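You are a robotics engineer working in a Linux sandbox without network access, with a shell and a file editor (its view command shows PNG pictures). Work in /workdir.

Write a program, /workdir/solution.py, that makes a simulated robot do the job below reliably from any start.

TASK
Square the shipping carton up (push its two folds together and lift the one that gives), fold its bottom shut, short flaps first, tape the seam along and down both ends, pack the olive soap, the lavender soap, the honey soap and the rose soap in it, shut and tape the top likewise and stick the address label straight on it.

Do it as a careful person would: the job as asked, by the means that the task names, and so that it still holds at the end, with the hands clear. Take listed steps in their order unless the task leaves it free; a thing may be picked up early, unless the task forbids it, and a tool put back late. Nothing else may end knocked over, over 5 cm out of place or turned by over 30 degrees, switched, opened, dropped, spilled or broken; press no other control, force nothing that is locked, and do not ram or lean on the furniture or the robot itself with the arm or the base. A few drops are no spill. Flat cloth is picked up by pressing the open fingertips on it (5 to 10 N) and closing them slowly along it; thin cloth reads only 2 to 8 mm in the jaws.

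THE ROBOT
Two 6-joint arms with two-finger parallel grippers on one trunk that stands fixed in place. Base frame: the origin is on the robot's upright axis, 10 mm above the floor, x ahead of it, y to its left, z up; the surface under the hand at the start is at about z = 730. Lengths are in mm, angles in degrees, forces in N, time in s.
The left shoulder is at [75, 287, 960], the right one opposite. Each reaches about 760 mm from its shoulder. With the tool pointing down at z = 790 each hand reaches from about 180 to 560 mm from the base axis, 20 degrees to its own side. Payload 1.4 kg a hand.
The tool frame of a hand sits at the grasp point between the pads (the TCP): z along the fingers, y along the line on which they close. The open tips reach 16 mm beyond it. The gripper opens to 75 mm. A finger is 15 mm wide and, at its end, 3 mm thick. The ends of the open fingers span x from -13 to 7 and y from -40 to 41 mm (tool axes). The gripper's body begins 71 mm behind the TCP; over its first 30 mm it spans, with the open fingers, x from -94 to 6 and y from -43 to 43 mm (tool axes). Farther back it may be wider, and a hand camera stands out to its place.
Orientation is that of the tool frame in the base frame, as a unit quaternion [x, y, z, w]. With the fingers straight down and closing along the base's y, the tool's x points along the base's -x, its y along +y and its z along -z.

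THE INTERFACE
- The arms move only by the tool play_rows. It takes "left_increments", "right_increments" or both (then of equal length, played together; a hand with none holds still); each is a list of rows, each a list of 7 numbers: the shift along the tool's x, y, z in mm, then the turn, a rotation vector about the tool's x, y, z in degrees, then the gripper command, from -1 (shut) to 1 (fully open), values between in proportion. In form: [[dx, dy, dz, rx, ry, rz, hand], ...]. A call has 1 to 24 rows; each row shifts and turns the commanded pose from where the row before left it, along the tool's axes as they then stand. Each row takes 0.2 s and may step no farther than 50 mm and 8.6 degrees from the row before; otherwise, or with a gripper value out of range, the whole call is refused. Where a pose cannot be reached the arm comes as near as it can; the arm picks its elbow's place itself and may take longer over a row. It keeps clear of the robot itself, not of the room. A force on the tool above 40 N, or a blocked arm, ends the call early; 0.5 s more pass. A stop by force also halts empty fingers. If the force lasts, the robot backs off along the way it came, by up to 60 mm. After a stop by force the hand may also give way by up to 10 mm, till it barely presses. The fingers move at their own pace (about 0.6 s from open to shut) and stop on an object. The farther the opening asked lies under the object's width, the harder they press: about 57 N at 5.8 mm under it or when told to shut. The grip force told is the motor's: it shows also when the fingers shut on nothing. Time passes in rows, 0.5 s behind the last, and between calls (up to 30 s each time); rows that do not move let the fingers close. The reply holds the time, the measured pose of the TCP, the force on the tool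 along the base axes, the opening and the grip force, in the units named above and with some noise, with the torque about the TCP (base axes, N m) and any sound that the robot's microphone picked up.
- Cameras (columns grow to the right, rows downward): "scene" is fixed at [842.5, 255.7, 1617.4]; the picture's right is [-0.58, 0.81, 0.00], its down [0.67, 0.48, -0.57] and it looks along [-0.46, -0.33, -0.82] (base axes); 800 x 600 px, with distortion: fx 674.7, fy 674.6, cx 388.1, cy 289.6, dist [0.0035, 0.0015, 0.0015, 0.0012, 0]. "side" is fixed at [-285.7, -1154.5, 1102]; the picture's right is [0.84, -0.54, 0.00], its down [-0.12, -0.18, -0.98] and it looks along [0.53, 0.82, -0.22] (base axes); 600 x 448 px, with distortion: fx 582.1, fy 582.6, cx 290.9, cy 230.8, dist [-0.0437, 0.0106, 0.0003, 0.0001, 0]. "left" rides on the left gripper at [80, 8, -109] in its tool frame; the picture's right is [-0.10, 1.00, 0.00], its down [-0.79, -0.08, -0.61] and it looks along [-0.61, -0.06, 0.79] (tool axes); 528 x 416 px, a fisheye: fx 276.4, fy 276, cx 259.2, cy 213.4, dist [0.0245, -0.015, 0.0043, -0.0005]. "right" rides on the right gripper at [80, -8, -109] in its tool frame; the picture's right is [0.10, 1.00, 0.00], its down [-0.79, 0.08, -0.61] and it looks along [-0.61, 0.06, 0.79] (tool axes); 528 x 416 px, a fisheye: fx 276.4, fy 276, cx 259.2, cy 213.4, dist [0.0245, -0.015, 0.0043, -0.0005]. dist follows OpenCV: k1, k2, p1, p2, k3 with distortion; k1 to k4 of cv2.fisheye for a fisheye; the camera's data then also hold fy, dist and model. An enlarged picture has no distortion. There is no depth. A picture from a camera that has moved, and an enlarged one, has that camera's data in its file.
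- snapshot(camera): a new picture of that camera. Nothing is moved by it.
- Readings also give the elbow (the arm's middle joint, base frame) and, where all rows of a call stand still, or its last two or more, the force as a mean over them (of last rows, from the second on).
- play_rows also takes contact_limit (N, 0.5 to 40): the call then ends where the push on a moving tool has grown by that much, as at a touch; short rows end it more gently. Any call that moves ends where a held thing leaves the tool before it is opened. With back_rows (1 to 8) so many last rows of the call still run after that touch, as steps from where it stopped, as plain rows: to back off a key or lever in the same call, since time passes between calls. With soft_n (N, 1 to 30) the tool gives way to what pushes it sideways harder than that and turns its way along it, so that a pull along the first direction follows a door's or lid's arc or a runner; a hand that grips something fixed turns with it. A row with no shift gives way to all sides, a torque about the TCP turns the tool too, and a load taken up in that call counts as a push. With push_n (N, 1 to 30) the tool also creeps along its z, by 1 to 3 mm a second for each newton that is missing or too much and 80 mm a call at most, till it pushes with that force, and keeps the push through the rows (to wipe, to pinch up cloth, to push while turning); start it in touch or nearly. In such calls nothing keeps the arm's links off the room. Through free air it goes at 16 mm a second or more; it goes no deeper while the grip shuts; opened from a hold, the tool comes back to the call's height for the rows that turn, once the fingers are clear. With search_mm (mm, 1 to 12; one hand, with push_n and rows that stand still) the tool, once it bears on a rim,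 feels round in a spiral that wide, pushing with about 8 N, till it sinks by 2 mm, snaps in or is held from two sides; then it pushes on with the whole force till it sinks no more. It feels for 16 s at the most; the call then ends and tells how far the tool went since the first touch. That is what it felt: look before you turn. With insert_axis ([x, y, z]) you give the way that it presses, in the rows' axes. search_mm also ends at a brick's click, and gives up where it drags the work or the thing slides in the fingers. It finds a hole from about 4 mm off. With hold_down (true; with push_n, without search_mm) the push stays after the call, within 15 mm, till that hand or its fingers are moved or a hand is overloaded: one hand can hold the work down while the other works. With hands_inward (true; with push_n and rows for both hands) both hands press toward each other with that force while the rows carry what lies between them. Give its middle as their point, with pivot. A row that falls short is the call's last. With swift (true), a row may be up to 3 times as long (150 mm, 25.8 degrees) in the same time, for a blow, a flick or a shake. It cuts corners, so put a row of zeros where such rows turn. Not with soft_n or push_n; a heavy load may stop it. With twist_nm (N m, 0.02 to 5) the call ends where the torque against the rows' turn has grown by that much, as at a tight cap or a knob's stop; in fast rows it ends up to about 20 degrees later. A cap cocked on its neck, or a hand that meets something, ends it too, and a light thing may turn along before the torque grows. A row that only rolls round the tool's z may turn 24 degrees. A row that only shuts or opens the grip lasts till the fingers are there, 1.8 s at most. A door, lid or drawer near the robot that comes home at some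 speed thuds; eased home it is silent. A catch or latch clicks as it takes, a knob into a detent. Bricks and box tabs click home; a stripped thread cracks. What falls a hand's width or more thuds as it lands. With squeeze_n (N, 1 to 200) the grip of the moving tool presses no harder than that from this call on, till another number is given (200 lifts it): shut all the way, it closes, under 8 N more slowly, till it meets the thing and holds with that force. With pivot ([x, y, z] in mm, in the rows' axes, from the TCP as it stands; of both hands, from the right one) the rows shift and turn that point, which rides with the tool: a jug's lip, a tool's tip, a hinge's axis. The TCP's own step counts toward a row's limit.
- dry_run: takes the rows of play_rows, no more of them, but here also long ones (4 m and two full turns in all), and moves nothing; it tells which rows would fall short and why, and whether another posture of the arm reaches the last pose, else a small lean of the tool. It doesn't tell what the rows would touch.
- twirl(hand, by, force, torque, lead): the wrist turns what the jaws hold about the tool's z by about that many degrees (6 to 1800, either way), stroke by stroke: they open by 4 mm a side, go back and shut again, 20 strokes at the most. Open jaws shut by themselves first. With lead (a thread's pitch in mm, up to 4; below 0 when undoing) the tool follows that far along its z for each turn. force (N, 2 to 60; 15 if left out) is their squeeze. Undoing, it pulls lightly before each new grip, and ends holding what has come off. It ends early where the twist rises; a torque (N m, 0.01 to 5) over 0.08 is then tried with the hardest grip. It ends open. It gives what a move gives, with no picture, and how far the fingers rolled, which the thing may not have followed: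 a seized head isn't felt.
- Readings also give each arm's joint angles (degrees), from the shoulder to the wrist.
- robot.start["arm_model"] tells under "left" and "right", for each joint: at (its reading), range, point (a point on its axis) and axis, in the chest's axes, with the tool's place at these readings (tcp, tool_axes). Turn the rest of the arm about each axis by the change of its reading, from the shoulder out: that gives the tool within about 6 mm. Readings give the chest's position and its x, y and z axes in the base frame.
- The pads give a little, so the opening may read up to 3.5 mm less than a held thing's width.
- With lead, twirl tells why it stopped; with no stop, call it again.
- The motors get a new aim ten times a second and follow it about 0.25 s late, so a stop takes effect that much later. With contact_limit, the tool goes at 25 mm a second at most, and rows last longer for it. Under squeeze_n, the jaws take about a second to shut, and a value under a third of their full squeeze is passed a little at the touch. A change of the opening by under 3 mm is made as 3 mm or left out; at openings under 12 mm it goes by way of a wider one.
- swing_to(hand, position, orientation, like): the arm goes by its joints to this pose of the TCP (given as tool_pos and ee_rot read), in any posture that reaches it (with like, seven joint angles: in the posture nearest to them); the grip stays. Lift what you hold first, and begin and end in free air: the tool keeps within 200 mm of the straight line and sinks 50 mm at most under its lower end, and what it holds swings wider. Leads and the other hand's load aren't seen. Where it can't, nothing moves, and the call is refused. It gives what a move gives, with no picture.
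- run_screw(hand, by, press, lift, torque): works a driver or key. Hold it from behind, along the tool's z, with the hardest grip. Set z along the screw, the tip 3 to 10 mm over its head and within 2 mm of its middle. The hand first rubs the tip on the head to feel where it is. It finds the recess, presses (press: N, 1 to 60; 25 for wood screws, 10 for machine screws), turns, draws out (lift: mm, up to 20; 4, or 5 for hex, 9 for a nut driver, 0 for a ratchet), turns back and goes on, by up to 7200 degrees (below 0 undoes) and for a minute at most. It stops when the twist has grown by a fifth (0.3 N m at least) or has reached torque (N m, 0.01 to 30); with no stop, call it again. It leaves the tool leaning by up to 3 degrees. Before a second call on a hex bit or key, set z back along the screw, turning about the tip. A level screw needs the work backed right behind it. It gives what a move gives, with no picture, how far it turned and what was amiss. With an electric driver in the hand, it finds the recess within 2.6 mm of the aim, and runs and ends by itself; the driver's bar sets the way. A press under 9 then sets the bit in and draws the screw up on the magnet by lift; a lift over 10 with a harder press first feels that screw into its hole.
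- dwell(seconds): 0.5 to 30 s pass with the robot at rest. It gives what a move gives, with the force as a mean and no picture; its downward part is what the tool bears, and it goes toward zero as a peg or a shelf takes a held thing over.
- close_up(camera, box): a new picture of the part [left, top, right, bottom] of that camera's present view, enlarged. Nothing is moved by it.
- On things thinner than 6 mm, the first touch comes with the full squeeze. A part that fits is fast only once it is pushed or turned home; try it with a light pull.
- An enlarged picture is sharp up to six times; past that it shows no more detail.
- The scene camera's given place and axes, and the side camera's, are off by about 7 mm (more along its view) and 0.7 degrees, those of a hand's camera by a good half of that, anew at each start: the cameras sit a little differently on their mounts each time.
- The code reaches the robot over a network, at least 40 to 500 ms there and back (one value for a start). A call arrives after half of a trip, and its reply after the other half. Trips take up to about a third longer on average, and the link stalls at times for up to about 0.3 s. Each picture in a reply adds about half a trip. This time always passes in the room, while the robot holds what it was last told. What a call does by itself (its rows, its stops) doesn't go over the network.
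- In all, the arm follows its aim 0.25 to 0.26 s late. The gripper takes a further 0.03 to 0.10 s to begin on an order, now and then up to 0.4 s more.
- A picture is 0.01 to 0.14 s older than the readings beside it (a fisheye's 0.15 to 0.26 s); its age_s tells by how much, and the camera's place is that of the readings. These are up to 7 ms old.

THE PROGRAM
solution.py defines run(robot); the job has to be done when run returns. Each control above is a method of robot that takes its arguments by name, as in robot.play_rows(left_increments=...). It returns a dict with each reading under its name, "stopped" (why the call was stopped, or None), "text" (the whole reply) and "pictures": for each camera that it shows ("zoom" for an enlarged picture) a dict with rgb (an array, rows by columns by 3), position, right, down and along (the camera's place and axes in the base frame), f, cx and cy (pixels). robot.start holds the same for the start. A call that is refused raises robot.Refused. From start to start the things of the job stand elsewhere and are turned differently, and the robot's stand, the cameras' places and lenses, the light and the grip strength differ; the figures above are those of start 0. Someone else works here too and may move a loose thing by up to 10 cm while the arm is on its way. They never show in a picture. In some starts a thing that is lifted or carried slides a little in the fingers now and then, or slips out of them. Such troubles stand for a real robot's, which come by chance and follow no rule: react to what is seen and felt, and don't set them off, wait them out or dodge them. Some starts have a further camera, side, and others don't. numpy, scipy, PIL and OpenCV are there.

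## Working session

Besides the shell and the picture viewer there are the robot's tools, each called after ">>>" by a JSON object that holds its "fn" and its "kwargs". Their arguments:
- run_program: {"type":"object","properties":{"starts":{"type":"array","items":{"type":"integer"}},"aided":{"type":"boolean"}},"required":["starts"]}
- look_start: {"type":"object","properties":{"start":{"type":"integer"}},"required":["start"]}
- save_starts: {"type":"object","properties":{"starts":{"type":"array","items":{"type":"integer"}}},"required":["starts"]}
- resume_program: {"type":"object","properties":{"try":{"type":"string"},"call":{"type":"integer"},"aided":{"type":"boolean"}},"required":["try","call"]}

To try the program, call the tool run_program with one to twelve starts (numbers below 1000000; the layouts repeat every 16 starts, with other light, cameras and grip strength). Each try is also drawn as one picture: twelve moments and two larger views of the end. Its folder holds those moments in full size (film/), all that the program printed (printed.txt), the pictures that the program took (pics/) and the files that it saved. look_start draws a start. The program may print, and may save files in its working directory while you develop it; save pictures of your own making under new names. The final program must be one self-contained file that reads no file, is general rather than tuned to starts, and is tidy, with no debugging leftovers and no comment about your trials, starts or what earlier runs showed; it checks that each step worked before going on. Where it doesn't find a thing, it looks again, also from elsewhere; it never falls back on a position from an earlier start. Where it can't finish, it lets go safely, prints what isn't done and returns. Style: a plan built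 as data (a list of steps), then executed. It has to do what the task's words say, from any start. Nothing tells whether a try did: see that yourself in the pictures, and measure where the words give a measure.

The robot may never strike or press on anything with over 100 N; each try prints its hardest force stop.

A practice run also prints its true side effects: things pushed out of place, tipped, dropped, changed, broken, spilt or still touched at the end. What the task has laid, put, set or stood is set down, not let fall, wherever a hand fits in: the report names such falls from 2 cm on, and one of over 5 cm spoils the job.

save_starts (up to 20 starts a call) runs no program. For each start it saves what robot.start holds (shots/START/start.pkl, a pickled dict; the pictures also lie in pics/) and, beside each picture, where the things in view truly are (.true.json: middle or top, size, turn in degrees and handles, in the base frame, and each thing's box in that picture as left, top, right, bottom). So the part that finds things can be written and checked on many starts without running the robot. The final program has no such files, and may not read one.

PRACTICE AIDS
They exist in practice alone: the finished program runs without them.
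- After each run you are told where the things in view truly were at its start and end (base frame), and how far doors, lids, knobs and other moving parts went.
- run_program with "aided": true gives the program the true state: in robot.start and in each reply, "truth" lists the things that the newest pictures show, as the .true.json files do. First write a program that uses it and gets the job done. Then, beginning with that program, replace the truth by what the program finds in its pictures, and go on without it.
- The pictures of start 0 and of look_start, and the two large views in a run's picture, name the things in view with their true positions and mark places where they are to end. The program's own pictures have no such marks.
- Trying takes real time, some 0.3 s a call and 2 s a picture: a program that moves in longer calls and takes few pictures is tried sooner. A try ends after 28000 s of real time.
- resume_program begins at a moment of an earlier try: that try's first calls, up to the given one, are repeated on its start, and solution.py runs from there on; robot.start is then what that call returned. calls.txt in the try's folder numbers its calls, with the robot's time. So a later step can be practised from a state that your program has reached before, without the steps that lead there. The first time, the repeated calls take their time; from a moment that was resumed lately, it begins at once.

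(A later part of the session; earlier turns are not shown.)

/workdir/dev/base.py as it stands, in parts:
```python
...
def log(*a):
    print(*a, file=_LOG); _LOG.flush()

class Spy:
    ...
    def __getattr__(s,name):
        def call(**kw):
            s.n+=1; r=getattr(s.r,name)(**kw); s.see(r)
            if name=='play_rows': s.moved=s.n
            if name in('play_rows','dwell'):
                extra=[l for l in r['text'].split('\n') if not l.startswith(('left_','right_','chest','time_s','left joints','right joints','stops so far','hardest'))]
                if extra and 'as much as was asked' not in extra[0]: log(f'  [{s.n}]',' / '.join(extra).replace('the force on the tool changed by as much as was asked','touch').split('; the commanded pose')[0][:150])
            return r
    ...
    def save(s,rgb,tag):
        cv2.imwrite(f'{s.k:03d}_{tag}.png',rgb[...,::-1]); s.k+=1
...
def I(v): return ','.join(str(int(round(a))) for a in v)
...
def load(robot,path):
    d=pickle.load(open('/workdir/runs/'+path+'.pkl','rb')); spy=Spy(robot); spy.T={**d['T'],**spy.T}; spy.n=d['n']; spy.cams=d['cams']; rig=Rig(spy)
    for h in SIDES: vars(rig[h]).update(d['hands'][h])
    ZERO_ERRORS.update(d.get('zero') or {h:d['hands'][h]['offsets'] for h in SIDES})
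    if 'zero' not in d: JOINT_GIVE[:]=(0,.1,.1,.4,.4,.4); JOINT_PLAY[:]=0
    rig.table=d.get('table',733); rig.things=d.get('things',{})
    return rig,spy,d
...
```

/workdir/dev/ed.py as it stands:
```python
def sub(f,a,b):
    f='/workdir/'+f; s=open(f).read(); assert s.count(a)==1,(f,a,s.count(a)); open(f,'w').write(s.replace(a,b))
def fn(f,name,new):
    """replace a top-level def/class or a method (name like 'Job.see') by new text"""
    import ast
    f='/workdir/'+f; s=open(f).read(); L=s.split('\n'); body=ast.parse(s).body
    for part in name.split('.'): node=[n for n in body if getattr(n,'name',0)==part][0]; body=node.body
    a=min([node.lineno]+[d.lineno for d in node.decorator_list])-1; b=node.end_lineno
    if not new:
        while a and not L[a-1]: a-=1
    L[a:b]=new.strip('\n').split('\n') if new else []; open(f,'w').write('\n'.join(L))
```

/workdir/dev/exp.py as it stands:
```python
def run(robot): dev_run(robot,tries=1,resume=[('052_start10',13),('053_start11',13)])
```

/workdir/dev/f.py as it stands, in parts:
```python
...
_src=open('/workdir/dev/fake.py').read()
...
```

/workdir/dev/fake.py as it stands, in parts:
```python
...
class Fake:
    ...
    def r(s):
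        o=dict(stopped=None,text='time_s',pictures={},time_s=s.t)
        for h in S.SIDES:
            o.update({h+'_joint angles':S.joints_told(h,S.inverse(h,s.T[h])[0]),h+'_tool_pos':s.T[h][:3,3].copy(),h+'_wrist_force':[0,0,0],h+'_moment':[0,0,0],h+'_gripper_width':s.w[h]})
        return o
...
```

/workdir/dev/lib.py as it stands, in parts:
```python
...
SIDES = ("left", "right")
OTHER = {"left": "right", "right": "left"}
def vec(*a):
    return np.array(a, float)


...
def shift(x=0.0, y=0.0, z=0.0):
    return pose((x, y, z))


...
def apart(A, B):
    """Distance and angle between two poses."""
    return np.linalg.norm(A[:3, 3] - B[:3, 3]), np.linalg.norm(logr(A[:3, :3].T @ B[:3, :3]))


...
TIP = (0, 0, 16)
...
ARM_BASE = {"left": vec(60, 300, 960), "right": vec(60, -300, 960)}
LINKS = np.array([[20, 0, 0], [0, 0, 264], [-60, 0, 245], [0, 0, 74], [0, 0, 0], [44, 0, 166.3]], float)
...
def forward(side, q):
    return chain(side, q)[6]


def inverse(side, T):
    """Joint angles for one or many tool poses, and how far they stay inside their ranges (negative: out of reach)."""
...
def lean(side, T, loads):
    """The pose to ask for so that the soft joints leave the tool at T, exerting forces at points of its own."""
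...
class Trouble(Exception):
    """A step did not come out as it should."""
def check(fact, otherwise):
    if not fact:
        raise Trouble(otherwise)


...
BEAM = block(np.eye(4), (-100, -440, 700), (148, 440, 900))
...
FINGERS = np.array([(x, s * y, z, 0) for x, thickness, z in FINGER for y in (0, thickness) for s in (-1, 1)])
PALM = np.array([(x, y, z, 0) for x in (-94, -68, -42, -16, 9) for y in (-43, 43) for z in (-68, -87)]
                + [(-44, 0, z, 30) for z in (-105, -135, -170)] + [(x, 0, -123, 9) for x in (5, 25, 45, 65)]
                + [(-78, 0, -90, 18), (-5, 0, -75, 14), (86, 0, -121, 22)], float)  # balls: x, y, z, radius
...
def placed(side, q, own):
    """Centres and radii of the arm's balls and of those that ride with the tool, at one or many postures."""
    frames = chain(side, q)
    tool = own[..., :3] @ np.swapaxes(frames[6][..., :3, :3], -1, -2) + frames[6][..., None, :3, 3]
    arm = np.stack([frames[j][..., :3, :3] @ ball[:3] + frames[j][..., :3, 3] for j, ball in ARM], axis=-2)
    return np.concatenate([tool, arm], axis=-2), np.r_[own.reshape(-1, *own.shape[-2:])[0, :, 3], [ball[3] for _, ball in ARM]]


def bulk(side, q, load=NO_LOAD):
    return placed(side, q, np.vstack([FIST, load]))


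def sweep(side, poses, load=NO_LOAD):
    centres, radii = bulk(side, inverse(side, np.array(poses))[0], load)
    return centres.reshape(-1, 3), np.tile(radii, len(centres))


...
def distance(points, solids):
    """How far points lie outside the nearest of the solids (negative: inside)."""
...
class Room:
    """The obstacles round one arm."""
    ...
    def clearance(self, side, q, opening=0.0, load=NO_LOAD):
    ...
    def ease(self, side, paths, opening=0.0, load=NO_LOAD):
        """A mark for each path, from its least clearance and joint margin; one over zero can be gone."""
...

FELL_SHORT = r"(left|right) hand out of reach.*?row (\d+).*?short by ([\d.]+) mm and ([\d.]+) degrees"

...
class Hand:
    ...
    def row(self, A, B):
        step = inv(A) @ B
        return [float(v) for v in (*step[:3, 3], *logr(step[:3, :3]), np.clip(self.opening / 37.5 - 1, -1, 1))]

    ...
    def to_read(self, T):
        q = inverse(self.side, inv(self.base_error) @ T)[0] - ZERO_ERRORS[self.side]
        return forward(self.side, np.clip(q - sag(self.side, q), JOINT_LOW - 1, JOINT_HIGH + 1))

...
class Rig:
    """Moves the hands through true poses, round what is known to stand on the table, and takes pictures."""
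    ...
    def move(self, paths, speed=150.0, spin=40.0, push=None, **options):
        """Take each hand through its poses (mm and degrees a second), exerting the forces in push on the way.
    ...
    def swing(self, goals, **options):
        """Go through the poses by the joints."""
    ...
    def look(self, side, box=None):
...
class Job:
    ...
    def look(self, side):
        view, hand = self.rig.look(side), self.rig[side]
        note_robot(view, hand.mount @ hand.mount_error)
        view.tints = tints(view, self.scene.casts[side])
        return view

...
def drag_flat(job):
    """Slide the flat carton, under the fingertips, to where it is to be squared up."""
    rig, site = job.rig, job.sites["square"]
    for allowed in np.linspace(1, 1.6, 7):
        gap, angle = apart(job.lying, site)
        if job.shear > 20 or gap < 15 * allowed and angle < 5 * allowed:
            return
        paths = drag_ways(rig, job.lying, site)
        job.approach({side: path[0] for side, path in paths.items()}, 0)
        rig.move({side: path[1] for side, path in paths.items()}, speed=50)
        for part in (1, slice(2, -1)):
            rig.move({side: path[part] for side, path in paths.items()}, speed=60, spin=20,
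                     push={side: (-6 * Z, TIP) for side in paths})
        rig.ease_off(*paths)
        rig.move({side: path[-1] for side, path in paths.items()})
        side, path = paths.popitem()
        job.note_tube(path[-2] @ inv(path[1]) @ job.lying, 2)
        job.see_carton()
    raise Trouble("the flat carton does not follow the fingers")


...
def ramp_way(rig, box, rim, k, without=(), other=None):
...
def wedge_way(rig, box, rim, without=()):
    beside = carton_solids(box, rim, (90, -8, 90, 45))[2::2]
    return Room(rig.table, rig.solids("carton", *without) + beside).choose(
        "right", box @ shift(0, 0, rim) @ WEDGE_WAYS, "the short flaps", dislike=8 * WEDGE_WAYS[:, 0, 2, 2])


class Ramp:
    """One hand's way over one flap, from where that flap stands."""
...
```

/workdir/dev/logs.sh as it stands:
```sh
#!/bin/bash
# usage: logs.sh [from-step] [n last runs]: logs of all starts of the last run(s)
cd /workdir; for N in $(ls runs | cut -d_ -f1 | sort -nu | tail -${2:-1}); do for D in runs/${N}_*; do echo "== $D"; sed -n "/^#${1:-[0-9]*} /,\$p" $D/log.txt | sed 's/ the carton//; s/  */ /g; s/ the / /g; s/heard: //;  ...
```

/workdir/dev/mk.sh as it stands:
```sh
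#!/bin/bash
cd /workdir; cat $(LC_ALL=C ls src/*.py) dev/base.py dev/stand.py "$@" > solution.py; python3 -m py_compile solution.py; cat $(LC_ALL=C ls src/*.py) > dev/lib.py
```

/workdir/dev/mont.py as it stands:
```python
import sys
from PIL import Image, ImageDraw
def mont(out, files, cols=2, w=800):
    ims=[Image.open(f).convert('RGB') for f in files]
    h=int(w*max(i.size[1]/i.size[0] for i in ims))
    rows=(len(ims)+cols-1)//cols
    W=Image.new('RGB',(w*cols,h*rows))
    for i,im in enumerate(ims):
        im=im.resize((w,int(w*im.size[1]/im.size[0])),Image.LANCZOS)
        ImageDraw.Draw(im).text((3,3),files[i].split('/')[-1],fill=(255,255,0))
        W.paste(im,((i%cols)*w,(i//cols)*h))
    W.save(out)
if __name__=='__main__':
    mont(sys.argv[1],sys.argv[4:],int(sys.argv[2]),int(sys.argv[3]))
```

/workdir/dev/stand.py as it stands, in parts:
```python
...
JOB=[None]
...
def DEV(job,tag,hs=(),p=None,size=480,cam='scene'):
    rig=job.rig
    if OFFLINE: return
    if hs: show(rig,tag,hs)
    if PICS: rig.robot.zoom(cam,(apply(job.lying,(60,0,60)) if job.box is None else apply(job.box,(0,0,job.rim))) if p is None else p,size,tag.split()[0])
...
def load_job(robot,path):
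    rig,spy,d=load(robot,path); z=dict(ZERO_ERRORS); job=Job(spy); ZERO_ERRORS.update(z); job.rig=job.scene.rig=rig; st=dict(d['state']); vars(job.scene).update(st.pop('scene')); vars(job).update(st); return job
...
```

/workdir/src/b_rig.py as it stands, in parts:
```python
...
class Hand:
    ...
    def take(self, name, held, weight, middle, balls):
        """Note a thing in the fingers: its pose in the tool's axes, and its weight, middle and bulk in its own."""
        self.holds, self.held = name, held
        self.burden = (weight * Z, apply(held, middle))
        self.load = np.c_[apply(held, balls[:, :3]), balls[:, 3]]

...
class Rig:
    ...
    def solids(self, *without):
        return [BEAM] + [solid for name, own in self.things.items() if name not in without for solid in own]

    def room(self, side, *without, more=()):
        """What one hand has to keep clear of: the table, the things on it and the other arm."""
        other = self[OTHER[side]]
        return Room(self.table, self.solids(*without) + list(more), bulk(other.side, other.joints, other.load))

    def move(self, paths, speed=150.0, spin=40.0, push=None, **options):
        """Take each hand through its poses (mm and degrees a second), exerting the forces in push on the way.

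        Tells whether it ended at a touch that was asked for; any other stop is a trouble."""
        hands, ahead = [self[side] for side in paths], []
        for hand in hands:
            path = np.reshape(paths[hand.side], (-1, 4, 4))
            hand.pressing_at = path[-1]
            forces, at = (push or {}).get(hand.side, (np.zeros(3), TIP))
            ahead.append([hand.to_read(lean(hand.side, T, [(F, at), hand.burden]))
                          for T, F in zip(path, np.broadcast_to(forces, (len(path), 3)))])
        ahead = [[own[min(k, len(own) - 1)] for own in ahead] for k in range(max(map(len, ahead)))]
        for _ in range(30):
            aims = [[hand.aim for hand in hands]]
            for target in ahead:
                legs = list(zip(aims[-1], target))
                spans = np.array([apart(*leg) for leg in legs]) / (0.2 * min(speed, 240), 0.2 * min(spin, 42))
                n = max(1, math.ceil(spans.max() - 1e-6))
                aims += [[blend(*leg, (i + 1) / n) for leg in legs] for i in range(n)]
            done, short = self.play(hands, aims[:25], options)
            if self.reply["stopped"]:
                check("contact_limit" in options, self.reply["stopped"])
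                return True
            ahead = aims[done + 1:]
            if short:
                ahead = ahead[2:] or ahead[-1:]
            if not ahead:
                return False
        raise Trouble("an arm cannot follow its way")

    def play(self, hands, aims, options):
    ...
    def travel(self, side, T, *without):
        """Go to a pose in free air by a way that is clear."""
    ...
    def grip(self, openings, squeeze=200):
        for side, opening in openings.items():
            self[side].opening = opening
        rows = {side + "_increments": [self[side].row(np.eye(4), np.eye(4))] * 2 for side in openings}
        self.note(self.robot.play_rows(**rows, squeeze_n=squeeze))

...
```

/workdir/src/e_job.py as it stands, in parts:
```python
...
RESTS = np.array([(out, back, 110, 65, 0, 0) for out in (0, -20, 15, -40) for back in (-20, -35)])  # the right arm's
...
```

```bash
cd /workdir; dev/logs.sh
```

```text
== runs/054_start10

#13 [325] 578s;[331] clasp |l 405,-8,877 e-15,12,-23 7d F-8,11,0 M1,7,5 w0.0 |r 521,-229,881 e17,-13,-10 6d F2,-10,0 M-9,-2,-9 w0.0; [338] carton r 446,-133,-59 d 0,0,0 a 90,90,90,90 true 90,90,90,? sh 90/89 q 80/5; orange -2,1,-1; orange 74,70,70; orange -1,0,0
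#14 [342] 609s; [347] left hand out of reach, approached as far as arm can: row 7 (row 7: arm would meet other arm; short by 4.0 mm and 0.0 degrees); [348] left hand out of reach, approached as far as arm can: row 1 (row 1: arm would meet other arm; short by 7.0 mm and 0.0 degrees); [349] left hand out of reach, approached as far as arm can: row 1 (row 1: arm would meet other arm; short by 8.0 mm and 0.0 degrees); [350] left hand out of reach, approached as far as arm can: row 1 (row 1: arm would meet other arm; short by 8.0 mm and 0.0 degrees); [351] left hand out of reach, approached as far as arm can: row 1 (row 1: arm would meet other arm; short by 9.0 mm and 0.0 degrees); [352] left hand out of reach, approached as far as arm can: row 1 (row 1: arm would meet other arm; short by 9.0 mm and 0.0 degrees); [353] left hand out of reach, approached as far as arm can: row 1 (row 1: arm would meet other arm; short by 7.0 mm and 0.0 degrees); [354] left hand out of reach, approached as far as arm can: row 1 (row 1: arm would meet other arm; short by 12.0 mm and 0.0 degrees); [355] left hand out of reach, approached as far as arm can: row 1 (row 1: arm would meet other arm; short by 12.0 mm and 0.0 degrees); [356] left hand out of reach, approached as far as arm can: row 1 (row 1: arm would meet other arm; short by 10.0 mm and 0.0 degrees); [357] left hand out of reach, approached as far as arm can: row 1 (row 1: arm would meet other arm; short by 11.0 mm and 0.0 degrees); [358] left hand out of reach, approached as far as arm can: row 1 (row 1: arm would meet other arm; short by 10.0 mm and 0.0 degrees); [359] left hand out of reach, approached as far as arm can: row 1 (row 1: arm would meet other arm; short by 11.0 mm and 0.0 degrees); [360] left hand out of reach, approached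 as far as arm can: row 1 (row 1: arm would meet other arm; short by 11.0 mm and 0.0 degrees); [361] left hand out of reach, approached as far as arm can: row 1 (row 1: arm would meet other arm; short by 10.0 mm and 0.0 degrees); [362] left hand out of reach, approached as far as arm can: row 1 (row 1: arm would meet other arm; short by 10.0 mm and 0.0 degrees); [363] left hand out of reach, approached as far as arm can: row 1 (row 1: arm would meet other arm; short by 10.0 mm and 0.0 degrees); [364] left hand out of reach, approached as far as arm can: row 1 (row 1: arm would meet other arm; short by 10.0 mm and 0.0 degrees); [365] left hand out of reach, approached as far as arm can: row 1 (row 1: arm would meet other arm; short by 11.0 mm and 0.0 degrees); [366] left hand out of reach, approached as far as arm can: row 1 (row 1: arm would meet other arm; short by 10.0 mm and 0.0 degrees); [367] left hand out of reach, approached as far as arm can: row 1 (row 1: arm would meet other arm; short by 10.0 mm and 0.0 degrees); [368] left hand out of reach, approached as far as arm can: row 1 (row 1: arm would meet other arm; short by 9.0 mm and 0.0 degrees); [369] left hand out of reach, approached as far as arm can: row 1 (row 1: arm would meet other arm; short by 9.0 mm and 0.0 degrees); [370] left hand out of reach, approached as far as arm can: row 1 (row 1: arm would meet other arm; short by 9.0 mm and 0.0 degrees); [371] left hand out of reach, approached as far as arm can: row 1 (row 1: arm would meet other arm; short by 9.0 mm and 0.0 degrees); [372] left hand out of reach, approached as far as arm can: row 1 (row 1: arm would meet other arm; short by 8.0 mm and 0.0 degrees); [373] left hand out of reach, approached as far as arm can: row 1 (row 1: arm would meet other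 arm; short by 9.0 mm and 0.0 degrees); [374] left hand out of reach, approached as far as arm can: row 1 (row 1: arm would meet other arm; short by 9.0 mm and 0.0 degrees); [375] left hand out of reach, approached as far as arm can: row 1 (row 1: arm would meet other arm; short by 9.0 mm and 0.0 degrees); [376] left hand out of reach, approached as far as arm can: row 1 (row 1: arm would meet other arm; short by 8.0 mm and 0.0 degrees);TROUBLE an arm cannot follow its way
```

```bash
cd /workdir && cat > /tmp/e.py <<'E'
import sys,re; sys.path.insert(0,'dev')
from ed import *
f='src/b_rig.py'
sub(f,"        for _ in range(30):\n            aims","        stuck = 0\n        while ahead:\n            aims")
sub(f,'''            ahead = aims[done + 1:]
            if short:
                ahead = ahead[2:] or ahead[-1:]
            if not ahead:
                return False
        raise Trouble("an arm cannot follow its way")
''','''            ahead = aims[done + 1:]
            if short:
                ahead, stuck = ahead[2:] or ahead[-1:], stuck + 1
                check(stuck < 7, "an arm cannot follow its way")
        return False
''')
f='src/e_job.py'
fn(f,'Job.free','''
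    def free(self, side, coming=()):
        """Take a hand up and out of the other's way, also of some poses that the other is going to take."""
        rig, hand, other = self.rig, self.rig[side], self.rig[OTHER[side]]
        poses = forward(side, RESTS * (1 if side == "right" else vec(-1, 1, 1, 1, 1, 1)))
        centres, radii = sweep(other.side, [other.pose, *coming], other.load)
        marks = sum(Room(rig.table, rig.solids(), (centres, radii + margin)).ease(side, poses[:, None], 75, hand.load)
                    for margin in (0, 50))
        rest = poses[(marks - np.arange(len(poses))).argmax()]
        if sum(apart(rest, hand.goal)) > 5:
            rig.travel(side, rest)
''')
fn(f,'Job.approach','''
    def approach(self, paths, opening):
        """Bring hands to the beginnings of their paths; any other hand gets out of the way."""
        rig = self.rig
        for side in SIDES:
            other = OTHER[side]
            if side not in paths or other in paths and rig.room(other, *rig.things).ease(other, [paths[other][:1]])[0] < 15:
                self.free(side, paths[other])
        rig.grip(opening if isinstance(opening, dict) else dict.fromkeys(paths, opening))
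        for side, path in paths.items():
            rig.travel(side, path[0])
''')
import glob
for f in glob.glob('src/*.py'):
    s=open(f).read(); t=s.replace('approach({side: path[0] for side, path in paths.items()}','approach(paths')
    t='\n'.join(re.sub(r'(\w+)\[0\]([,}])',r'\1\2',l) if 'job.approach(' in l else l for l in t.split('\n'))
    if t!=s: open(f,'w').write(t)
sub('dev/base.py',".replace('the force on",".replace(' hand out of reach, approached as far as the arm can',' SHORT').replace('the arm would meet the ','').replace('the force on")
E
python3 /tmp/e.py; grep -h "job.approach(\|job.free(" src/*.py;  echo "def run(robot): dev_run(robot,tries=1,resume=[('054_start10',14),('053_start11',13)])" > dev/exp.py; dev/mk.sh dev/exp.py
```

```text
        job.approach(paths, 0)
    job.approach({"left": hold, "right": lift}, {"left": 0, "right": 75})
    job.approach({"left": pin, "right": pose(25 * lying[:3, 0]) @ bend}, 0)
    job.free("right")
    job.approach({side: path}, 45)
        job.approach({side: path}, 46)
    job.free("left")
        job.approach({"right": wedge}, 0)
        job.free("right")
    job.free("right")
    job.free("left")
    job.approach(paths, 0)
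    job.free(OTHER[side])
```

>>> {"fn": "resume_program", "kwargs": {"try": "053_start11", "call": 323, "aided": true}}

```text
start 11: the program ran to its end; ended at 934 s after 219 calls; force stops 0; side effects: so carton left top is still touched; so carton back top is still touched; so carton right top is still touched; picture: runs/055_start11/film.png
truly, at the start (base frame, mm): shipping carton middle [442.0, -265.0, 733.0], turned -53.0 degrees; olive soap middle [426.0, -40.0, 748.0], turned 149.0 degrees; shipping carton inside top [411.0, -289.0, 810.0], turned -53.0 degrees; lavender soap middle [389.0, 200.0, 748.0], turned -176.0 degrees; honey soap middle [569.0, 176.0, 748.0], turned 146.0 degrees; rose soap middle [340.0, 56.0, 748.0], turned -107.0 degrees; address label middle [612.0, 9.0, 806.0], turned -130.0 degrees; shipping carton left bottom flap middle [357.0, -285.0, 740.0], turned to 0.0 degrees (shut 90.0, open 0.0); shipping carton left wall middle [421.0, -237.0, 740.0], turned to 2.0 degrees (shut 90.0, open 0.0); shipping carton front bottom flap middle [375.0, -315.0, 733.0], turned to 0.0 degrees (shut 90.0, open 0.0); shipping carton left top flap middle [485.0, -189.0, 740.0], turned to 0.0 degrees (shut 90.0, open 0.0); shipping carton front top flap middle [509.0, -214.0, 733.0], turned to 0.0 degrees (shut 90.0, open 0.0); shipping carton back bottom flap middle [466.0, -435.0, 742.0], turned to 0.0 degrees (shut 90.0, open 0.0); shipping carton back wall middle [533.0, -384.0, 742.0], turned to 178.0 degrees (shut 90.0, open 0.0); shipping carton back top flap middle [600.0, -334.0, 742.0], turned to 0.0 degrees (shut 90.0, open 0.0); shipping carton right bottom flap middle [490.0, -461.0, 736.0], turned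 to -0.0 degrees (shut 90.0, open 0.0)
truly, at the end (base frame, mm): shipping carton middle [493.0, -122.0, 779.0], turned -54.0 degrees; olive soap middle [478.0, -202.0, 755.0], turned -51.0 degrees; lavender soap middle [416.0, -112.0, 755.0], turned 125.0 degrees; honey soap middle [479.0, -203.0, 788.0], turned 128.0 degrees; rose soap middle [412.0, -120.0, 788.0], turned 127.0 degrees; address label middle [612.0, 9.0, 806.0], turned -130.0 degrees; shipping carton left top flap middle [390.0, -109.0, 813.0], turned to 101.0 degrees (shut 90.0, open 0.0); shipping carton front top flap middle [494.0, -121.0, 863.0], turned to -1.2 degrees (shut 90.0, open 0.0); shipping carton left wall middle [367.0, -80.0, 779.0], turned to 87.4 degrees (shut 90.0, open 0.0); shipping carton back top flap middle [375.0, -216.0, 862.0], turned to 4.6 degrees (shut 90.0, open 0.0); shipping carton left bottom flap middle [391.0, -109.0, 737.0], turned to 89.7 degrees (shut 90.0, open 0.0); shipping carton front bottom flap middle [462.0, -144.0, 733.0], turned to 90.0 degrees (shut 90.0, open 0.0); shipping carton right top flap middle [475.0, -230.0, 818.0], turned to 94.4 degrees (shut 90.0, open 0.0); shipping carton back bottom flap middle [404.0, -195.0, 733.0], turned to 90.0 degrees (shut 90.0, open 0.0); shipping carton back wall middle [373.0, -218.0, 779.0], turned to 92.6 degrees (shut 90.0, open 0.0); shipping carton right bottom flap middle [475.0, -230.0, 737.0], turned to 89.7 degrees (shut 90.0, open 0.0)
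truly, parts that move: shipping carton left bottom flap turns from 90 (shut) to 0 (open) degrees: 0 at the start, 0 to 118.9 on the way, 89.7 at the end; shipping carton left wall turns from 90 (shut) to 0 (open) degrees: 2 at the start, 2 to 88.7 on the way, 87.4 at the end; shipping carton front bottom flap turns from 90 (shut) to 0 (open) degrees: 0 at the start, -0.7 to 90.3 on the way, 90 at the end; shipping carton left top flap turns from 90 (shut) to 0 (open) degrees: 0 at the start, 0 to 101 on the way, 101 at the end; shipping carton front top flap turns from 90 (shut) to 0 (open) degrees: 0 at the start, -1.2 to 1.5 on the way, -1.2 at the end; shipping carton back bottom flap turns from 90 (shut) to 0 (open) degrees: 0 at the start, -1.5 to 90.3 on the way, 90 at the end; shipping carton back wall turns from 90 (shut) to 0 (open) degrees: 178 at the start, 91.3 to 178 on the way, 92.6 at the end; shipping carton back top flap turns from 90 (shut) to 0 (open) degrees: 0 at the start, -2 to 4.6 on the way, 4.6 at the end
```

```bash
cd /workdir; dev/logs.sh
```

```text
== runs/055_start11

#13 [323] 565s;[329] clasp |l 424,-16,876 e-12,8,-12 4d F-7,11,0 M3,3,2 w0.0 |r 533,-241,871 e14,-15,-13 6d F2,-8,0 M-15,-3,-7 w0.0; [336] carton r 460,-137,-63 d -4,1,-3 a 90,90,90,90 true 90,90,90,? sh 90/87 q 88/4; orange -2,1,-1; orange 75,75,75; orange 0,-2,-2
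#14 [340] 597s;[347] pinched |l 441,-118,935 e-2,3,5 1d F-1,1,-2 M-11,-7,2 w2.4; [354] carton r 471,-142,-61 d 9,8,2 a 4,0,0,0 true 0,-1,1,0 sh 90/87 q 78/2; orange -2,0,0; orange 0,6,5; orange 73,62,62
#15 [358] 631s;[365] towed |r 397,-20,914 e1,2,-1 1d F-3,-2,-2 M10,3,3 w2.7; [373] carton r 434,-91,-138 d -12,-1,0 a 0,0,0,0 true 0,-1,1,1 sh 90/87 q 82/2
#16 [374] 662s; [378] olive l d -2,-1,0 q 95/1; berth 19,20,12 13; [382] olive l d -2,0,0 q 96/1; [395] carton l 431,-96,-137 d 5,2,1 a 2,3,2,0 true 0,-1,1,1 sh 90/87 q 80/9
#17 [396] 697s; [399] lavender l d 0,1,0 q 97/1; berth 19,-20,12 13; [402] lavender l d -1,-1,0 q 97/1; [416] carton l 431,-98,-138 d 1,1,-1 a 1,2,2,0 true 0,-1,1,1 sh 90/87 q 67/13; [419] carton l 432,-97,-137 d -1,0,0 a 1,3,2,0 true 0,-1,1,1 sh 90/87 q 81/8
#18 [420] 734s; [423] honey l d 0,1,1 q 98/0; berth 19,20,8 10; shift honey l -> 540,170 -30; [426] honey l d 1,1,-1 q 97/1; [439] honey l d -2,1,-1 q 98/0; [452] carton l 430,-97,-137 d 1,-1,0 a 3,3,1,0 true 0,-1,1,1 sh 90/87 q 71/14; [455] carton l 431,-97,-138 d 0,0,-1 a 3,3,0,0 true 0,-1,1,1 sh 90/87 q 71/12
#19 [456] 788s; [459] rose l d 0,2,-1 q 92/1; berth 19,-20,8 10; [462] rose l d 0,-2,1 q 98/0; [476] carton l 430,-97,-138 d 0,0,0 a 1,2,2,0 true 0,-1,1,1 sh 90/87 q 69/12; [479] carton l 432,-98,-137 d -1,1,0 a 2,3,2,0 true 0,-1,1,1 sh 90/87 q 81/8
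#20 [480] 823s;[486] towed |r 361,-184,890 e1,-1,-3 2d F-2,0,-4 M-5,-2,-25 w2.7; [495] carton r 441,-163,-53 d 3,-1,-1 a 0,2,3,0 true 0,-1,1,0 sh 90/87 q 62/16; [498] carton r 443,-164,-53 d 2,1,0 a 4,2,1,0 true 0,-1,1,0 sh 90/87 q 71/12
#21 [499] 853s;[503] short |r 477,-211,827 e6,1,7 2d F-4,4,12 M9,0,1 w0.0; [509] carton r 443,-166,-51 d 2,-1,2 a 54,0,2,0 true 57,-1,1,0 sh 90/87 q 61/20; [512] carton r 444,-165,-53 d 0,2,-2 a 62,1,2,0 true 57,-1,1,0 sh 90/87 q 67/16; [516] carton r 445,-164,-53 d 0,2,0 a 64,3,2,-1 true 57,-1,1,0 sh 90/87 q 64/12
#22 [517] 892s;[521] short |r 417,-117,827 e7,2,6 2d F4,-6,12 M-17,-12,1 w0.0; [527] carton r 447,-164,-51 d 1,1,2 a 64,3,56,-2 true 57,-1,57,0 sh 90/87 q 77/7
#23 [528] 915s; [535] left SHORT: row 11 (row 11: robot's body; short by 8.0 mm and 2.0 degrees); [536] left SHORT: row 1 (row 1: robot's body; short by 8.0 mm and 1.0 degrees); [537] left SHORT: row 1 (row 1: robot's body; short by 7.0 mm and 1.0 degrees); [538] left SHORT: row 1 (row 1: robot's body; short by 6.0 mm and 1.0 degrees); [539] left SHORT: row 1 (row 1: robot's body; short by 7.0 mm and 1.0 degrees); [540] left SHORT: row 1 (row 1: robot's body; short by 6.0 mm and 1.0 degrees); [541] left SHORT: row 1 (row 1: robot's body; short by 5.0 mm and 1.0 degrees);TROUBLE an arm cannot follow its way
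```

```bash
cd /workdir; ls runs/055_start11/film | tail -3; cat > dev/k.py <<'E'
"""kjob(run,step): offline job from a kept state"""
import sys; sys.path.insert(0,'/workdir/dev')
from f import *
import f as _f
def kjob(run,step):
    g={}; exec(_f._src.split("d=pickle.load")[0],g); S.log=print
    d=pickle.load(open(f'/workdir/runs/{run}/s{step}.pkl','rb')); return S.load_job(g['Fake'](d),f'{run}/s{step}')
def nearest(side,T,opening=0,n=4):
    q=inverse(side,T)[0]; own=np.vstack([FINGERS,PALM]); p,r=placed(side,q,own); d=distance(p,[BEAM])-r
    print('q',I(q),*[f"{k-len(own)}:{I(p[k])}/{r[k]:.0f}={d[k]:.0f}" for k in np.argsort(d)[:n]])
E
cat > /tmp/m.py <<'E'
import sys; sys.path.insert(0,'/workdir/dev')
from k import *
job=kjob('055_start11',23); P=ramp_way(job.rig,job.box,job.rim,3)
for T in P[::2]: nearest('left',T)
print(ARM_BASE,LINKS)
E
python3 /tmp/m.py; python3 dev/mont.py dev/m.png 2 800 runs/055_start11/*fail*.png $(ls runs/055_start11/film/*.png | tail -3)
```

```text
09_794s.png
10_883s.png
11_934s.png
q -58,25,114,-10,5,-94 -1:192,-145,981/22=71 -4:208,-131,983/9=93 0:91,251,1042/40=102 -5:223,-118,983/9=103
q -52,25,115,-12,0,-92 -1:220,-123,979/22=85 0:96,253,1041/40=101 -4:236,-108,980/9=110 -5:251,-96,979/9=121
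q -46,30,116,-18,-11,-95 0:105,254,1038/40=98 -1:255,-95,972/22=107 -4:270,-81,969/9=131 8:274,37,1020/38=136
q -43,35,117,-24,-16,-97 0:113,251,1033/40=93 -1:271,-82,948/22=110 8:289,46,987/38=128 -4:286,-68,944/9=136
q -47,34,118,-24,-4,-87 -1:252,-97,917/22=83 0:108,249,1034/40=94 -4:267,-83,919/9=112 8:269,34,991/38=114
{'left': array([ 60., 300., 960.]), 'right': array([  60., -300.,  960.])} [[ 20.    0.    0. ]
 [  0.    0.  264. ]
 [-60.    0.  245. ]
 [  0.    0.   74. ]
 [  0.    0.    0. ]
 [ 44.    0.  166.3]]
```

View /workdir/dev/m.png

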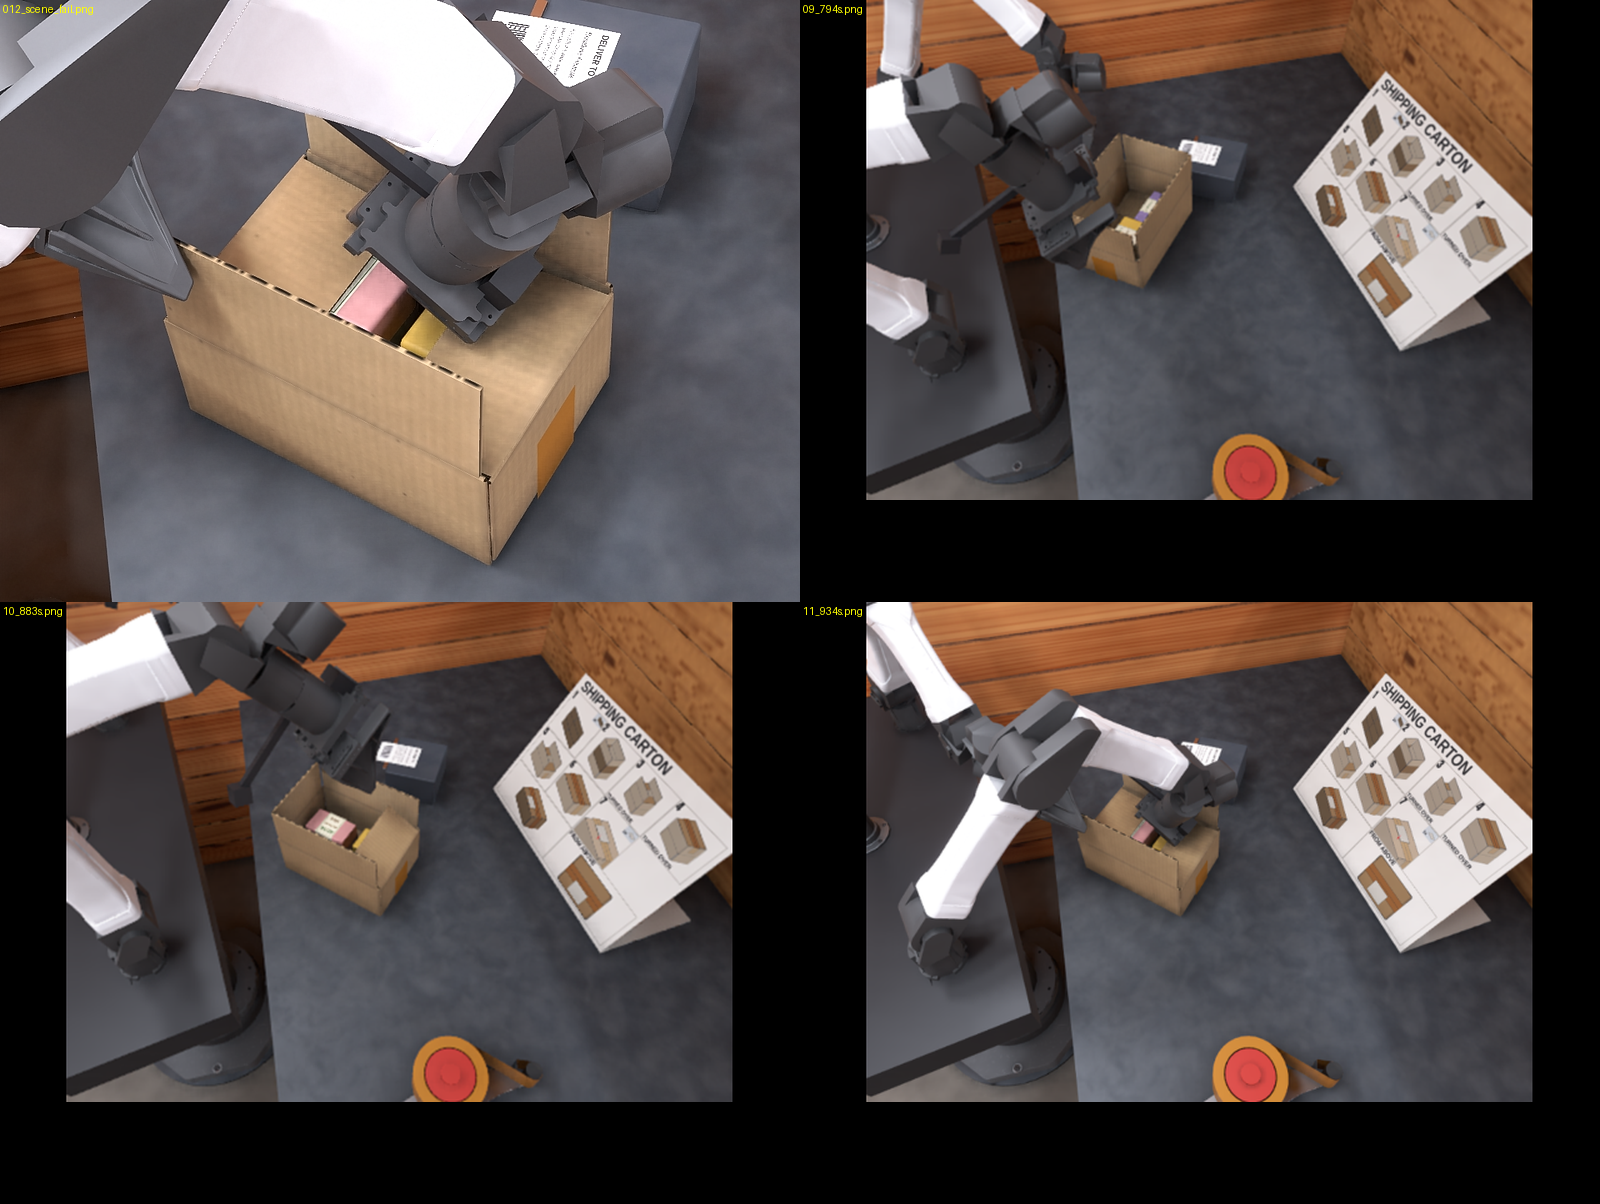

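```bash
cd /workdir && cat > dev/exp_dry.py <<'E'
def run(robot):
    rig=Rig(robot); rng=np.random.default_rng(int(abs(robot.start['left_tool_pos'][0])*10)); out=[]
    rig.swing({'right':forward('right',vec(-40,-20,110,65,0,0))})
    h=rig['left']; rig.grip({'left':0})
    for home in ((-30,30,125,10,0,0),):
        rig.swing({'left':forward('left',vec(*home))})
        while len(out)<450:
            q=rng.uniform((-85,-20,30,-80,-80,-115),(10,90,160,85,80,115)); T=forward('left',q)
            if not (150<T[0,3]<420 and 735<T[2,3]<1000) or inverse('left',T)[1]<4: continue
            c=Room(0,[BEAM]).clearance('left',q)
            if not -10<c<110: continue
            P=forward('left',np.linspace(home,q,9)); P[0]=h.aim
            r=robot.dry_run(left_increments=[h.row(A,B) for A,B in zip(P,P[1:])])
            out.append((home,q,r['text']))
    pickle.dump(out,open('dry.pkl','wb'))
E
dev/mk.sh dev/exp_dry.py
```

```text
(no output)
```

>>> {"fn": "run_program", "kwargs": {"starts": [11]}}

```text
start 11: the program ran to its end; ended at 76 s after 453 calls; force stops 0; side effects: none; picture: runs/056_start11/film.png
truly, at the start (base frame, mm): shipping carton middle [442.0, -265.0, 733.0], turned -53.0 degrees; olive soap middle [426.0, -40.0, 748.0], turned 149.0 degrees; shipping carton inside top [411.0, -289.0, 810.0], turned -53.0 degrees; lavender soap middle [389.0, 200.0, 748.0], turned -176.0 degrees; honey soap middle [569.0, 176.0, 748.0], turned 146.0 degrees; rose soap middle [340.0, 56.0, 748.0], turned -107.0 degrees; address label middle [612.0, 9.0, 806.0], turned -130.0 degrees; shipping carton left bottom flap middle [357.0, -285.0, 740.0], turned to 0.0 degrees (shut 90.0, open 0.0); shipping carton left wall middle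 [421.0, -237.0, 740.0], turned to 2.0 degrees (shut 90.0, open 0.0); shipping carton front bottom flap middle [375.0, -315.0, 733.0], turned to 0.0 degrees (shut 90.0, open 0.0); shipping carton left top flap middle [485.0, -189.0, 740.0], turned to 0.0 degrees (shut 90.0, open 0.0); shipping carton front top flap middle [509.0, -214.0, 733.0], turned to 0.0 degrees (shut 90.0, open 0.0); shipping carton back bottom flap middle [466.0, -435.0, 742.0], turned to 0.0 degrees (shut 90.0, open 0.0); shipping carton back wall middle [533.0, -384.0, 742.0], turned to 178.0 degrees (shut 90.0, open 0.0); shipping carton back top flap middle [600.0, -334.0, 742.0], turned to 0.0 degrees (shut 90.0, open 0.0); shipping carton right bottom flap middle [490.0, -461.0, 736.0], turned to -0.0 degrees (shut 90.0, open 0.0)
truly, at the end (base frame, mm): shipping carton middle [442.0, -265.0, 733.0], turned -53.0 degrees; olive soap middle [426.0, -40.0, 748.0], turned 149.0 degrees; shipping carton inside top [411.0, -289.0, 810.0], turned -53.0 degrees; lavender soap middle [389.0, 200.0, 748.0], turned -176.0 degrees; honey soap middle [569.0, 176.0, 748.0], turned 146.0 degrees; rose soap middle [340.0, 56.0, 748.0], turned -107.0 degrees; address label middle [612.0, 9.0, 806.0], turned -130.0 degrees; label feeder middle [641.0, -15.0, 769.0], turned -130.0 degrees; shipping carton left top flap middle [485.0, -189.0, 740.0], turned to 0.0 degrees (shut 90.0, open 0.0); shipping carton front bottom flap middle [375.0, -315.0, 733.0], turned to 0.0 degrees (shut 90.0, open 0.0); red tape gun middle [386.0, -627.0, 760.0], turned 10.0 degrees; shipping carton left bottom flap middle [357.0, -285.0, 740.0], turned to 0.0 degrees (shut 90.0, open 0.0); shipping carton back bottom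 flap middle [466.0, -435.0, 742.0], turned to 0.0 degrees (shut 90.0, open 0.0); shipping carton left wall middle [421.0, -237.0, 740.0], turned to 2.0 degrees (shut 90.0, open 0.0); shipping carton front top flap middle [509.0, -214.0, 733.0], turned to 0.0 degrees (shut 90.0, open 0.0); shipping carton right bottom flap middle [490.0, -461.0, 736.0], turned to -0.0 degrees (shut 90.0, open 0.0)
truly, parts that move: shipping carton left bottom flap turns from 90 (shut) to 0 (open) degrees: 0 at the start, 0 to 0 on the way, 0 at the end; shipping carton left wall turns from 90 (shut) to 0 (open) degrees: 2 at the start, 2 to 2 on the way, 2 at the end; shipping carton front bottom flap turns from 90 (shut) to 0 (open) degrees: 0 at the start, 0 to 0 on the way, 0 at the end; shipping carton left top flap turns from 90 (shut) to 0 (open) degrees: 0 at the start, 0 to 0 on the way, 0 at the end; shipping carton front top flap turns from 90 (shut) to 0 (open) degrees: 0 at the start, 0 to 0 on the way, 0 at the end; shipping carton back bottom flap turns from 90 (shut) to 0 (open) degrees: 0 at the start, 0 to 0 on the way, 0 at the end; shipping carton back wall turns from 90 (shut) to 0 (open) degrees: 178 at the start, 178 to 178 on the way, 178 at the end; shipping carton back top flap turns from 90 (shut) to 0 (open) degrees: 0 at the start, 0 to 0 on the way, 0 at the end
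```

```bash
cd /workdir; cat > /tmp/m.py <<'E'
import sys; sys.path.insert(0,'/workdir/dev')
from k import *
import glob,collections
D=pickle.load(open(glob.glob('/workdir/runs/056*/dry.pkl')[0],'rb'))
print(collections.Counter(re.sub(r'[\d.]+','#',t)[:90] for _,_,t in D).most_common(5))
bad=[d for d in D if 'body' in d[2]]; print(len(bad),bad[0][2][:500])
bad.sort(key=lambda d:-Room(0,[BEAM]).clearance('left',d[1]))
for h,q,t in bad[:12]: nearest('left',forward('left',q),n=2); print('    tip',I(forward('left',q)[:3,3]),re.findall(r'short by ([\d.]+)',t))
E
python3 /tmp/m.py
```

```text
[('every row is in reach', 432), ("left hand would fall short: row # (row #: the arm would meet the robot's body; short by # ", 10), ("left hand would fall short: row #, # (row #: the arm would meet the robot's body; short by", 5), ("left hand would fall short: row #, #, #, # (row #: the arm would meet the robot's body; sh", 1), ('left hand would fall short: row #, # (row #: the arm would meet the other arm; short by # ', 1)]
17 left hand would fall short: row 5, 6, 7, 8 (row 5: the arm would meet the robot's body; short by 11.0 mm and 3.0 degrees; no clear posture reaches the last pose from here; it does with the tool turned by [-9.0, 10.0, 6.0] degrees about the base axes)
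q -46,-17,160,58,68,3 -21:159,279,921/0=24 -18:154,311,925/0=26
    tip 206,371,944 ['11.0']
q 4,63,157,-76,-54,-102 7:202,339,852/38=16 8:206,280,852/38=20
    tip 302,156,745 ['4.0']
q -56,53,96,71,53,-92 -1:183,45,781/22=13 -4:198,42,795/9=41
    tip 302,133,779 ['10.0']
q -5,27,135,54,76,-72 -1:182,303,839/22=12 -4:199,305,851/9=42
    tip 245,435,864 ['32.0']
q -9,30,145,65,67,-10 -14:143,357,907/0=7 -18:159,357,888/0=11
    tip 168,434,913 ['8.0']
q 0,13,154,-9,-21,-3 -1:177,278,838/22=7 -4:196,280,848/9=39
    tip 300,239,765 ['3.0']
q 5,57,119,82,53,-43 -88:154,431,852/0=6 -90:155,433,854/0=7
    tip 170,424,853 ['9.0']
q -64,53,114,-63,-52,90 -32:149,-150,842/0=1 8:188,-23,895/38=2
    tip 214,-240,844 ['26.0']
q -51,10,124,72,-19,90 -76:148,146,880/0=-0 -64:143,138,901/0=1
    tip 164,155,872 ['18.0']
q -19,68,130,51,56,97 -32:147,344,779/0=-1 -30:147,331,796/0=-1
    tip 230,413,757 ['6.0']
q 10,75,120,47,72,-9 -1:168,355,837/22=-2 -14:160,395,742/0=12
    tip 166,476,750 ['25.0']
q -45,23,124,71,6,-10 -88:144,225,858/0=-4 -90:146,228,858/0=-2
    tip 156,217,867 ['33.0']
```

```bash
cd /workdir && cat > /tmp/m.py <<'E'
import sys; sys.path.insert(0,'/workdir/dev')
from k import *
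job=kjob('055_start11',23); W=wedge_way(job.rig,job.box,job.rim); qr=inverse('right',W[1])[0]; print(qr)
P=ramp_way(job.rig,job.box,job.rim,3,other=bulk('right',qr))
own=np.vstack([FINGERS,PALM]); b,rb=placed('right',qr,own)
for T in P[:5]:
    q=inverse('left',T)[0]; a,ra=placed('left',q,own); d=np.linalg.norm(a[:,None]-b,axis=-1)-ra[:,None]-rb; i,j=np.unravel_index(d.argmin(),d.shape)
    print(I(q),i-len(own),I(a[i]),j-len(own),I(b[j]),round(d.min()),round(Room(0,[],bulk('right',qr)).clearance('left',q)))
nearest('left',P[1])
E
python3 /tmp/m.py
```

```text
[10.7 48.9 81.9 50.8 34.8 65.9]
-64,28,116,-21,24,-105 -32 357,-85,956 -1 420,-106,977 48 39
-62,28,117,-22,22,-103 -32 369,-76,955 -1 420,-106,977 41 30
-59,28,118,-24,18,-103 -36 376,-85,943 -1 420,-106,977 38 24
-56,29,119,-26,13,-105 -26 381,-67,958 -1 420,-106,977 37 24
-52,31,120,-28,8,-108 -84 391,-144,874 -14 417,-150,884 28 18
q -62,28,117,-22,22,-103 -1:203,-177,965/22=63 -4:214,-159,966/9=84 -5:226,-143,966/9=93 8:192,-9,1028/38=97
```

```bash
cd /workdir && tail -15 runs/055_start11/calls.txt | tr '\n' '|'; ls runs/055_start11 | grep -v "rec_\|png\|^s" | head; cat > dev/exp_dry.py <<'E'
def run(robot):
    job=JOB[0]=load_job(robot,'055_start11/s23'); rig=job.rig
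    wedge = wedge_way(rig, job.box, job.rim); job.approach({"right": wedge}, 0)
    rig.move({"right": wedge[1]}, speed=60, push={"right": (-6 * Z, (-50, 0, -18))})
    near=Ramp(job,3); h=rig['left']; log(h.joints,rig['right'].joints)
    def dry():
        P=[h.aim]+[h.to_read(lean('left',T,[(F,TIP)])) for T,F in zip(near.path[:5],near.forces)]
        log([I(inverse('left',T)[0]) for T in P]); log(robot.dry_run(left_increments=[h.row(A,B) for A,B in zip(P,P[1:])])['text'])
    dry(); DEV(job,'a',SIDES,size=700); rig.robot.save(job.look('left').rgb,'l'); rig.robot.save(job.look('right').rgb,'r')
    rig.move({"right": wedge[0]}); rig.move({"right": shift(0, -120, 0) @ wedge[0]}); dry()
E
dev/mk.sh dev/exp_dry.py; rm dev/m.png
```

```text
528 914.6 s dwell|529 916.1 s play_rows|530 918.2 s play_rows|531 920.7 s play_rows|532 920.9 s close_up|533 924.7 s play_rows|534 926.0 s play_rows|535 928.9 s play_rows|536 929.7 s play_rows|537 930.6 s play_rows|538 931.4 s play_rows|539 932.3 s play_rows|540 933.3 s play_rows|541 934.1 s play_rows|542 934.3 s close_up|calls.txt
film
log.txt
pics
printed.txt
```

>>> {"fn": "resume_program", "kwargs": {"try": "055_start11", "call": 528, "aided": true}}

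```text
start 11: the program ran to its end; ended at 930 s after 12 calls; force stops 0; side effects: none; picture: runs/057_start11/film.png
truly, at the start (base frame, mm): shipping carton middle [442.0, -265.0, 733.0], turned -53.0 degrees; olive soap middle [426.0, -40.0, 748.0], turned 149.0 degrees; shipping carton inside top [411.0, -289.0, 810.0], turned -53.0 degrees; lavender soap middle [389.0, 200.0, 748.0], turned -176.0 degrees; honey soap middle [569.0, 176.0, 748.0], turned 146.0 degrees; rose soap middle [340.0, 56.0, 748.0], turned -107.0 degrees; address label middle [612.0, 9.0, 806.0], turned -130.0 degrees; shipping carton left bottom flap middle [357.0, -285.0, 740.0], turned to 0.0 degrees (shut 90.0, open 0.0); shipping carton left wall middle [421.0, -237.0, 740.0], turned to 2.0 degrees (shut 90.0, open 0.0); shipping carton front bottom flap middle [375.0, -315.0, 733.0], turned to 0.0 degrees (shut 90.0, open 0.0); shipping carton left top flap middle [485.0, -189.0, 740.0], turned to 0.0 degrees (shut 90.0, open 0.0); shipping carton front top flap middle [509.0, -214.0, 733.0], turned to 0.0 degrees (shut 90.0, open 0.0); shipping carton back bottom flap middle [466.0, -435.0, 742.0], turned to 0.0 degrees (shut 90.0, open 0.0); shipping carton back wall middle [533.0, -384.0, 742.0], turned to 178.0 degrees (shut 90.0, open 0.0); shipping carton back top flap middle [600.0, -334.0, 742.0], turned to 0.0 degrees (shut 90.0, open 0.0); shipping carton right bottom flap middle [490.0, -461.0, 736.0], turned to -0.0 degrees (shut 90.0, open 0.0)
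truly, at the end (base frame, mm): shipping carton middle [493.0, -122.0, 779.0], turned -54.0 degrees; olive soap middle [478.0, -202.0, 755.0], turned -51.0 degrees; shipping carton inside top [431.0, -167.0, 739.0], turned -54.0 degrees; lavender soap middle [416.0, -112.0, 755.0], turned 125.0 degrees; honey soap middle [479.0, -203.0, 788.0], turned 128.0 degrees; rose soap middle [412.0, -120.0, 788.0], turned 127.0 degrees; address label middle [612.0, 9.0, 806.0], turned -130.0 degrees; shipping carton back top flap middle [373.0, -218.0, 863.0], turned to 0.2 degrees (shut 90.0, open 0.0); shipping carton right top flap middle [479.0, -235.0, 841.0], turned to 56.8 degrees (shut 90.0, open 0.0); shipping carton front top flap middle [494.0, -121.0, 863.0], turned to -1.2 degrees (shut 90.0, open 0.0); shipping carton left top flap middle [387.0, -105.0, 840.0], turned to 59.7 degrees (shut 90.0, open 0.0); shipping carton back wall middle [373.0, -218.0, 779.0], turned to 92.6 degrees (shut 90.0, open 0.0); shipping carton right wall middle [499.0, -260.0, 779.0], turned to 87.4 degrees (shut 90.0, open 0.0); shipping carton left wall middle [367.0, -80.0, 779.0], turned to 87.4 degrees (shut 90.0, open 0.0); shipping carton right bottom flap middle [475.0, -230.0, 737.0], turned to 89.7 degrees (shut 90.0, open 0.0); shipping carton back bottom flap middle [404.0, -195.0, 733.0], turned to 90.1 degrees (shut 90.0, open 0.0)
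truly, parts that move: shipping carton left bottom flap turns from 90 (shut) to 0 (open) degrees: 0 at the start, 0 to 90 on the way, 89.7 at the end; shipping carton left wall turns from 90 (shut) to 0 (open) degrees: 2 at the start, 2 to 87.4 on the way, 87.4 at the end; shipping carton front bottom flap turns from 90 (shut) to 0 (open) degrees: 0 at the start, 0 to 90.3 on the way, 90.1 at the end; shipping carton left top flap turns from 90 (shut) to 0 (open) degrees: 0 at the start, 0 to 101 on the way, 59.7 at the end; shipping carton front top flap turns from 90 (shut) to 0 (open) degrees: 0 at the start, -1.2 to 0.8 on the way, -1.2 at the end; shipping carton back bottom flap turns from 90 (shut) to 0 (open) degrees: 0 at the start, 0 to 90.3 on the way, 90.1 at the end; shipping carton back wall turns from 90 (shut) to 0 (open) degrees: 178 at the start, 92.6 to 178 on the way, 92.6 at the end; shipping carton back top flap turns from 90 (shut) to 0 (open) degrees: 0 at the start, -2 to 0.7 on the way, 0.2 at the end
```

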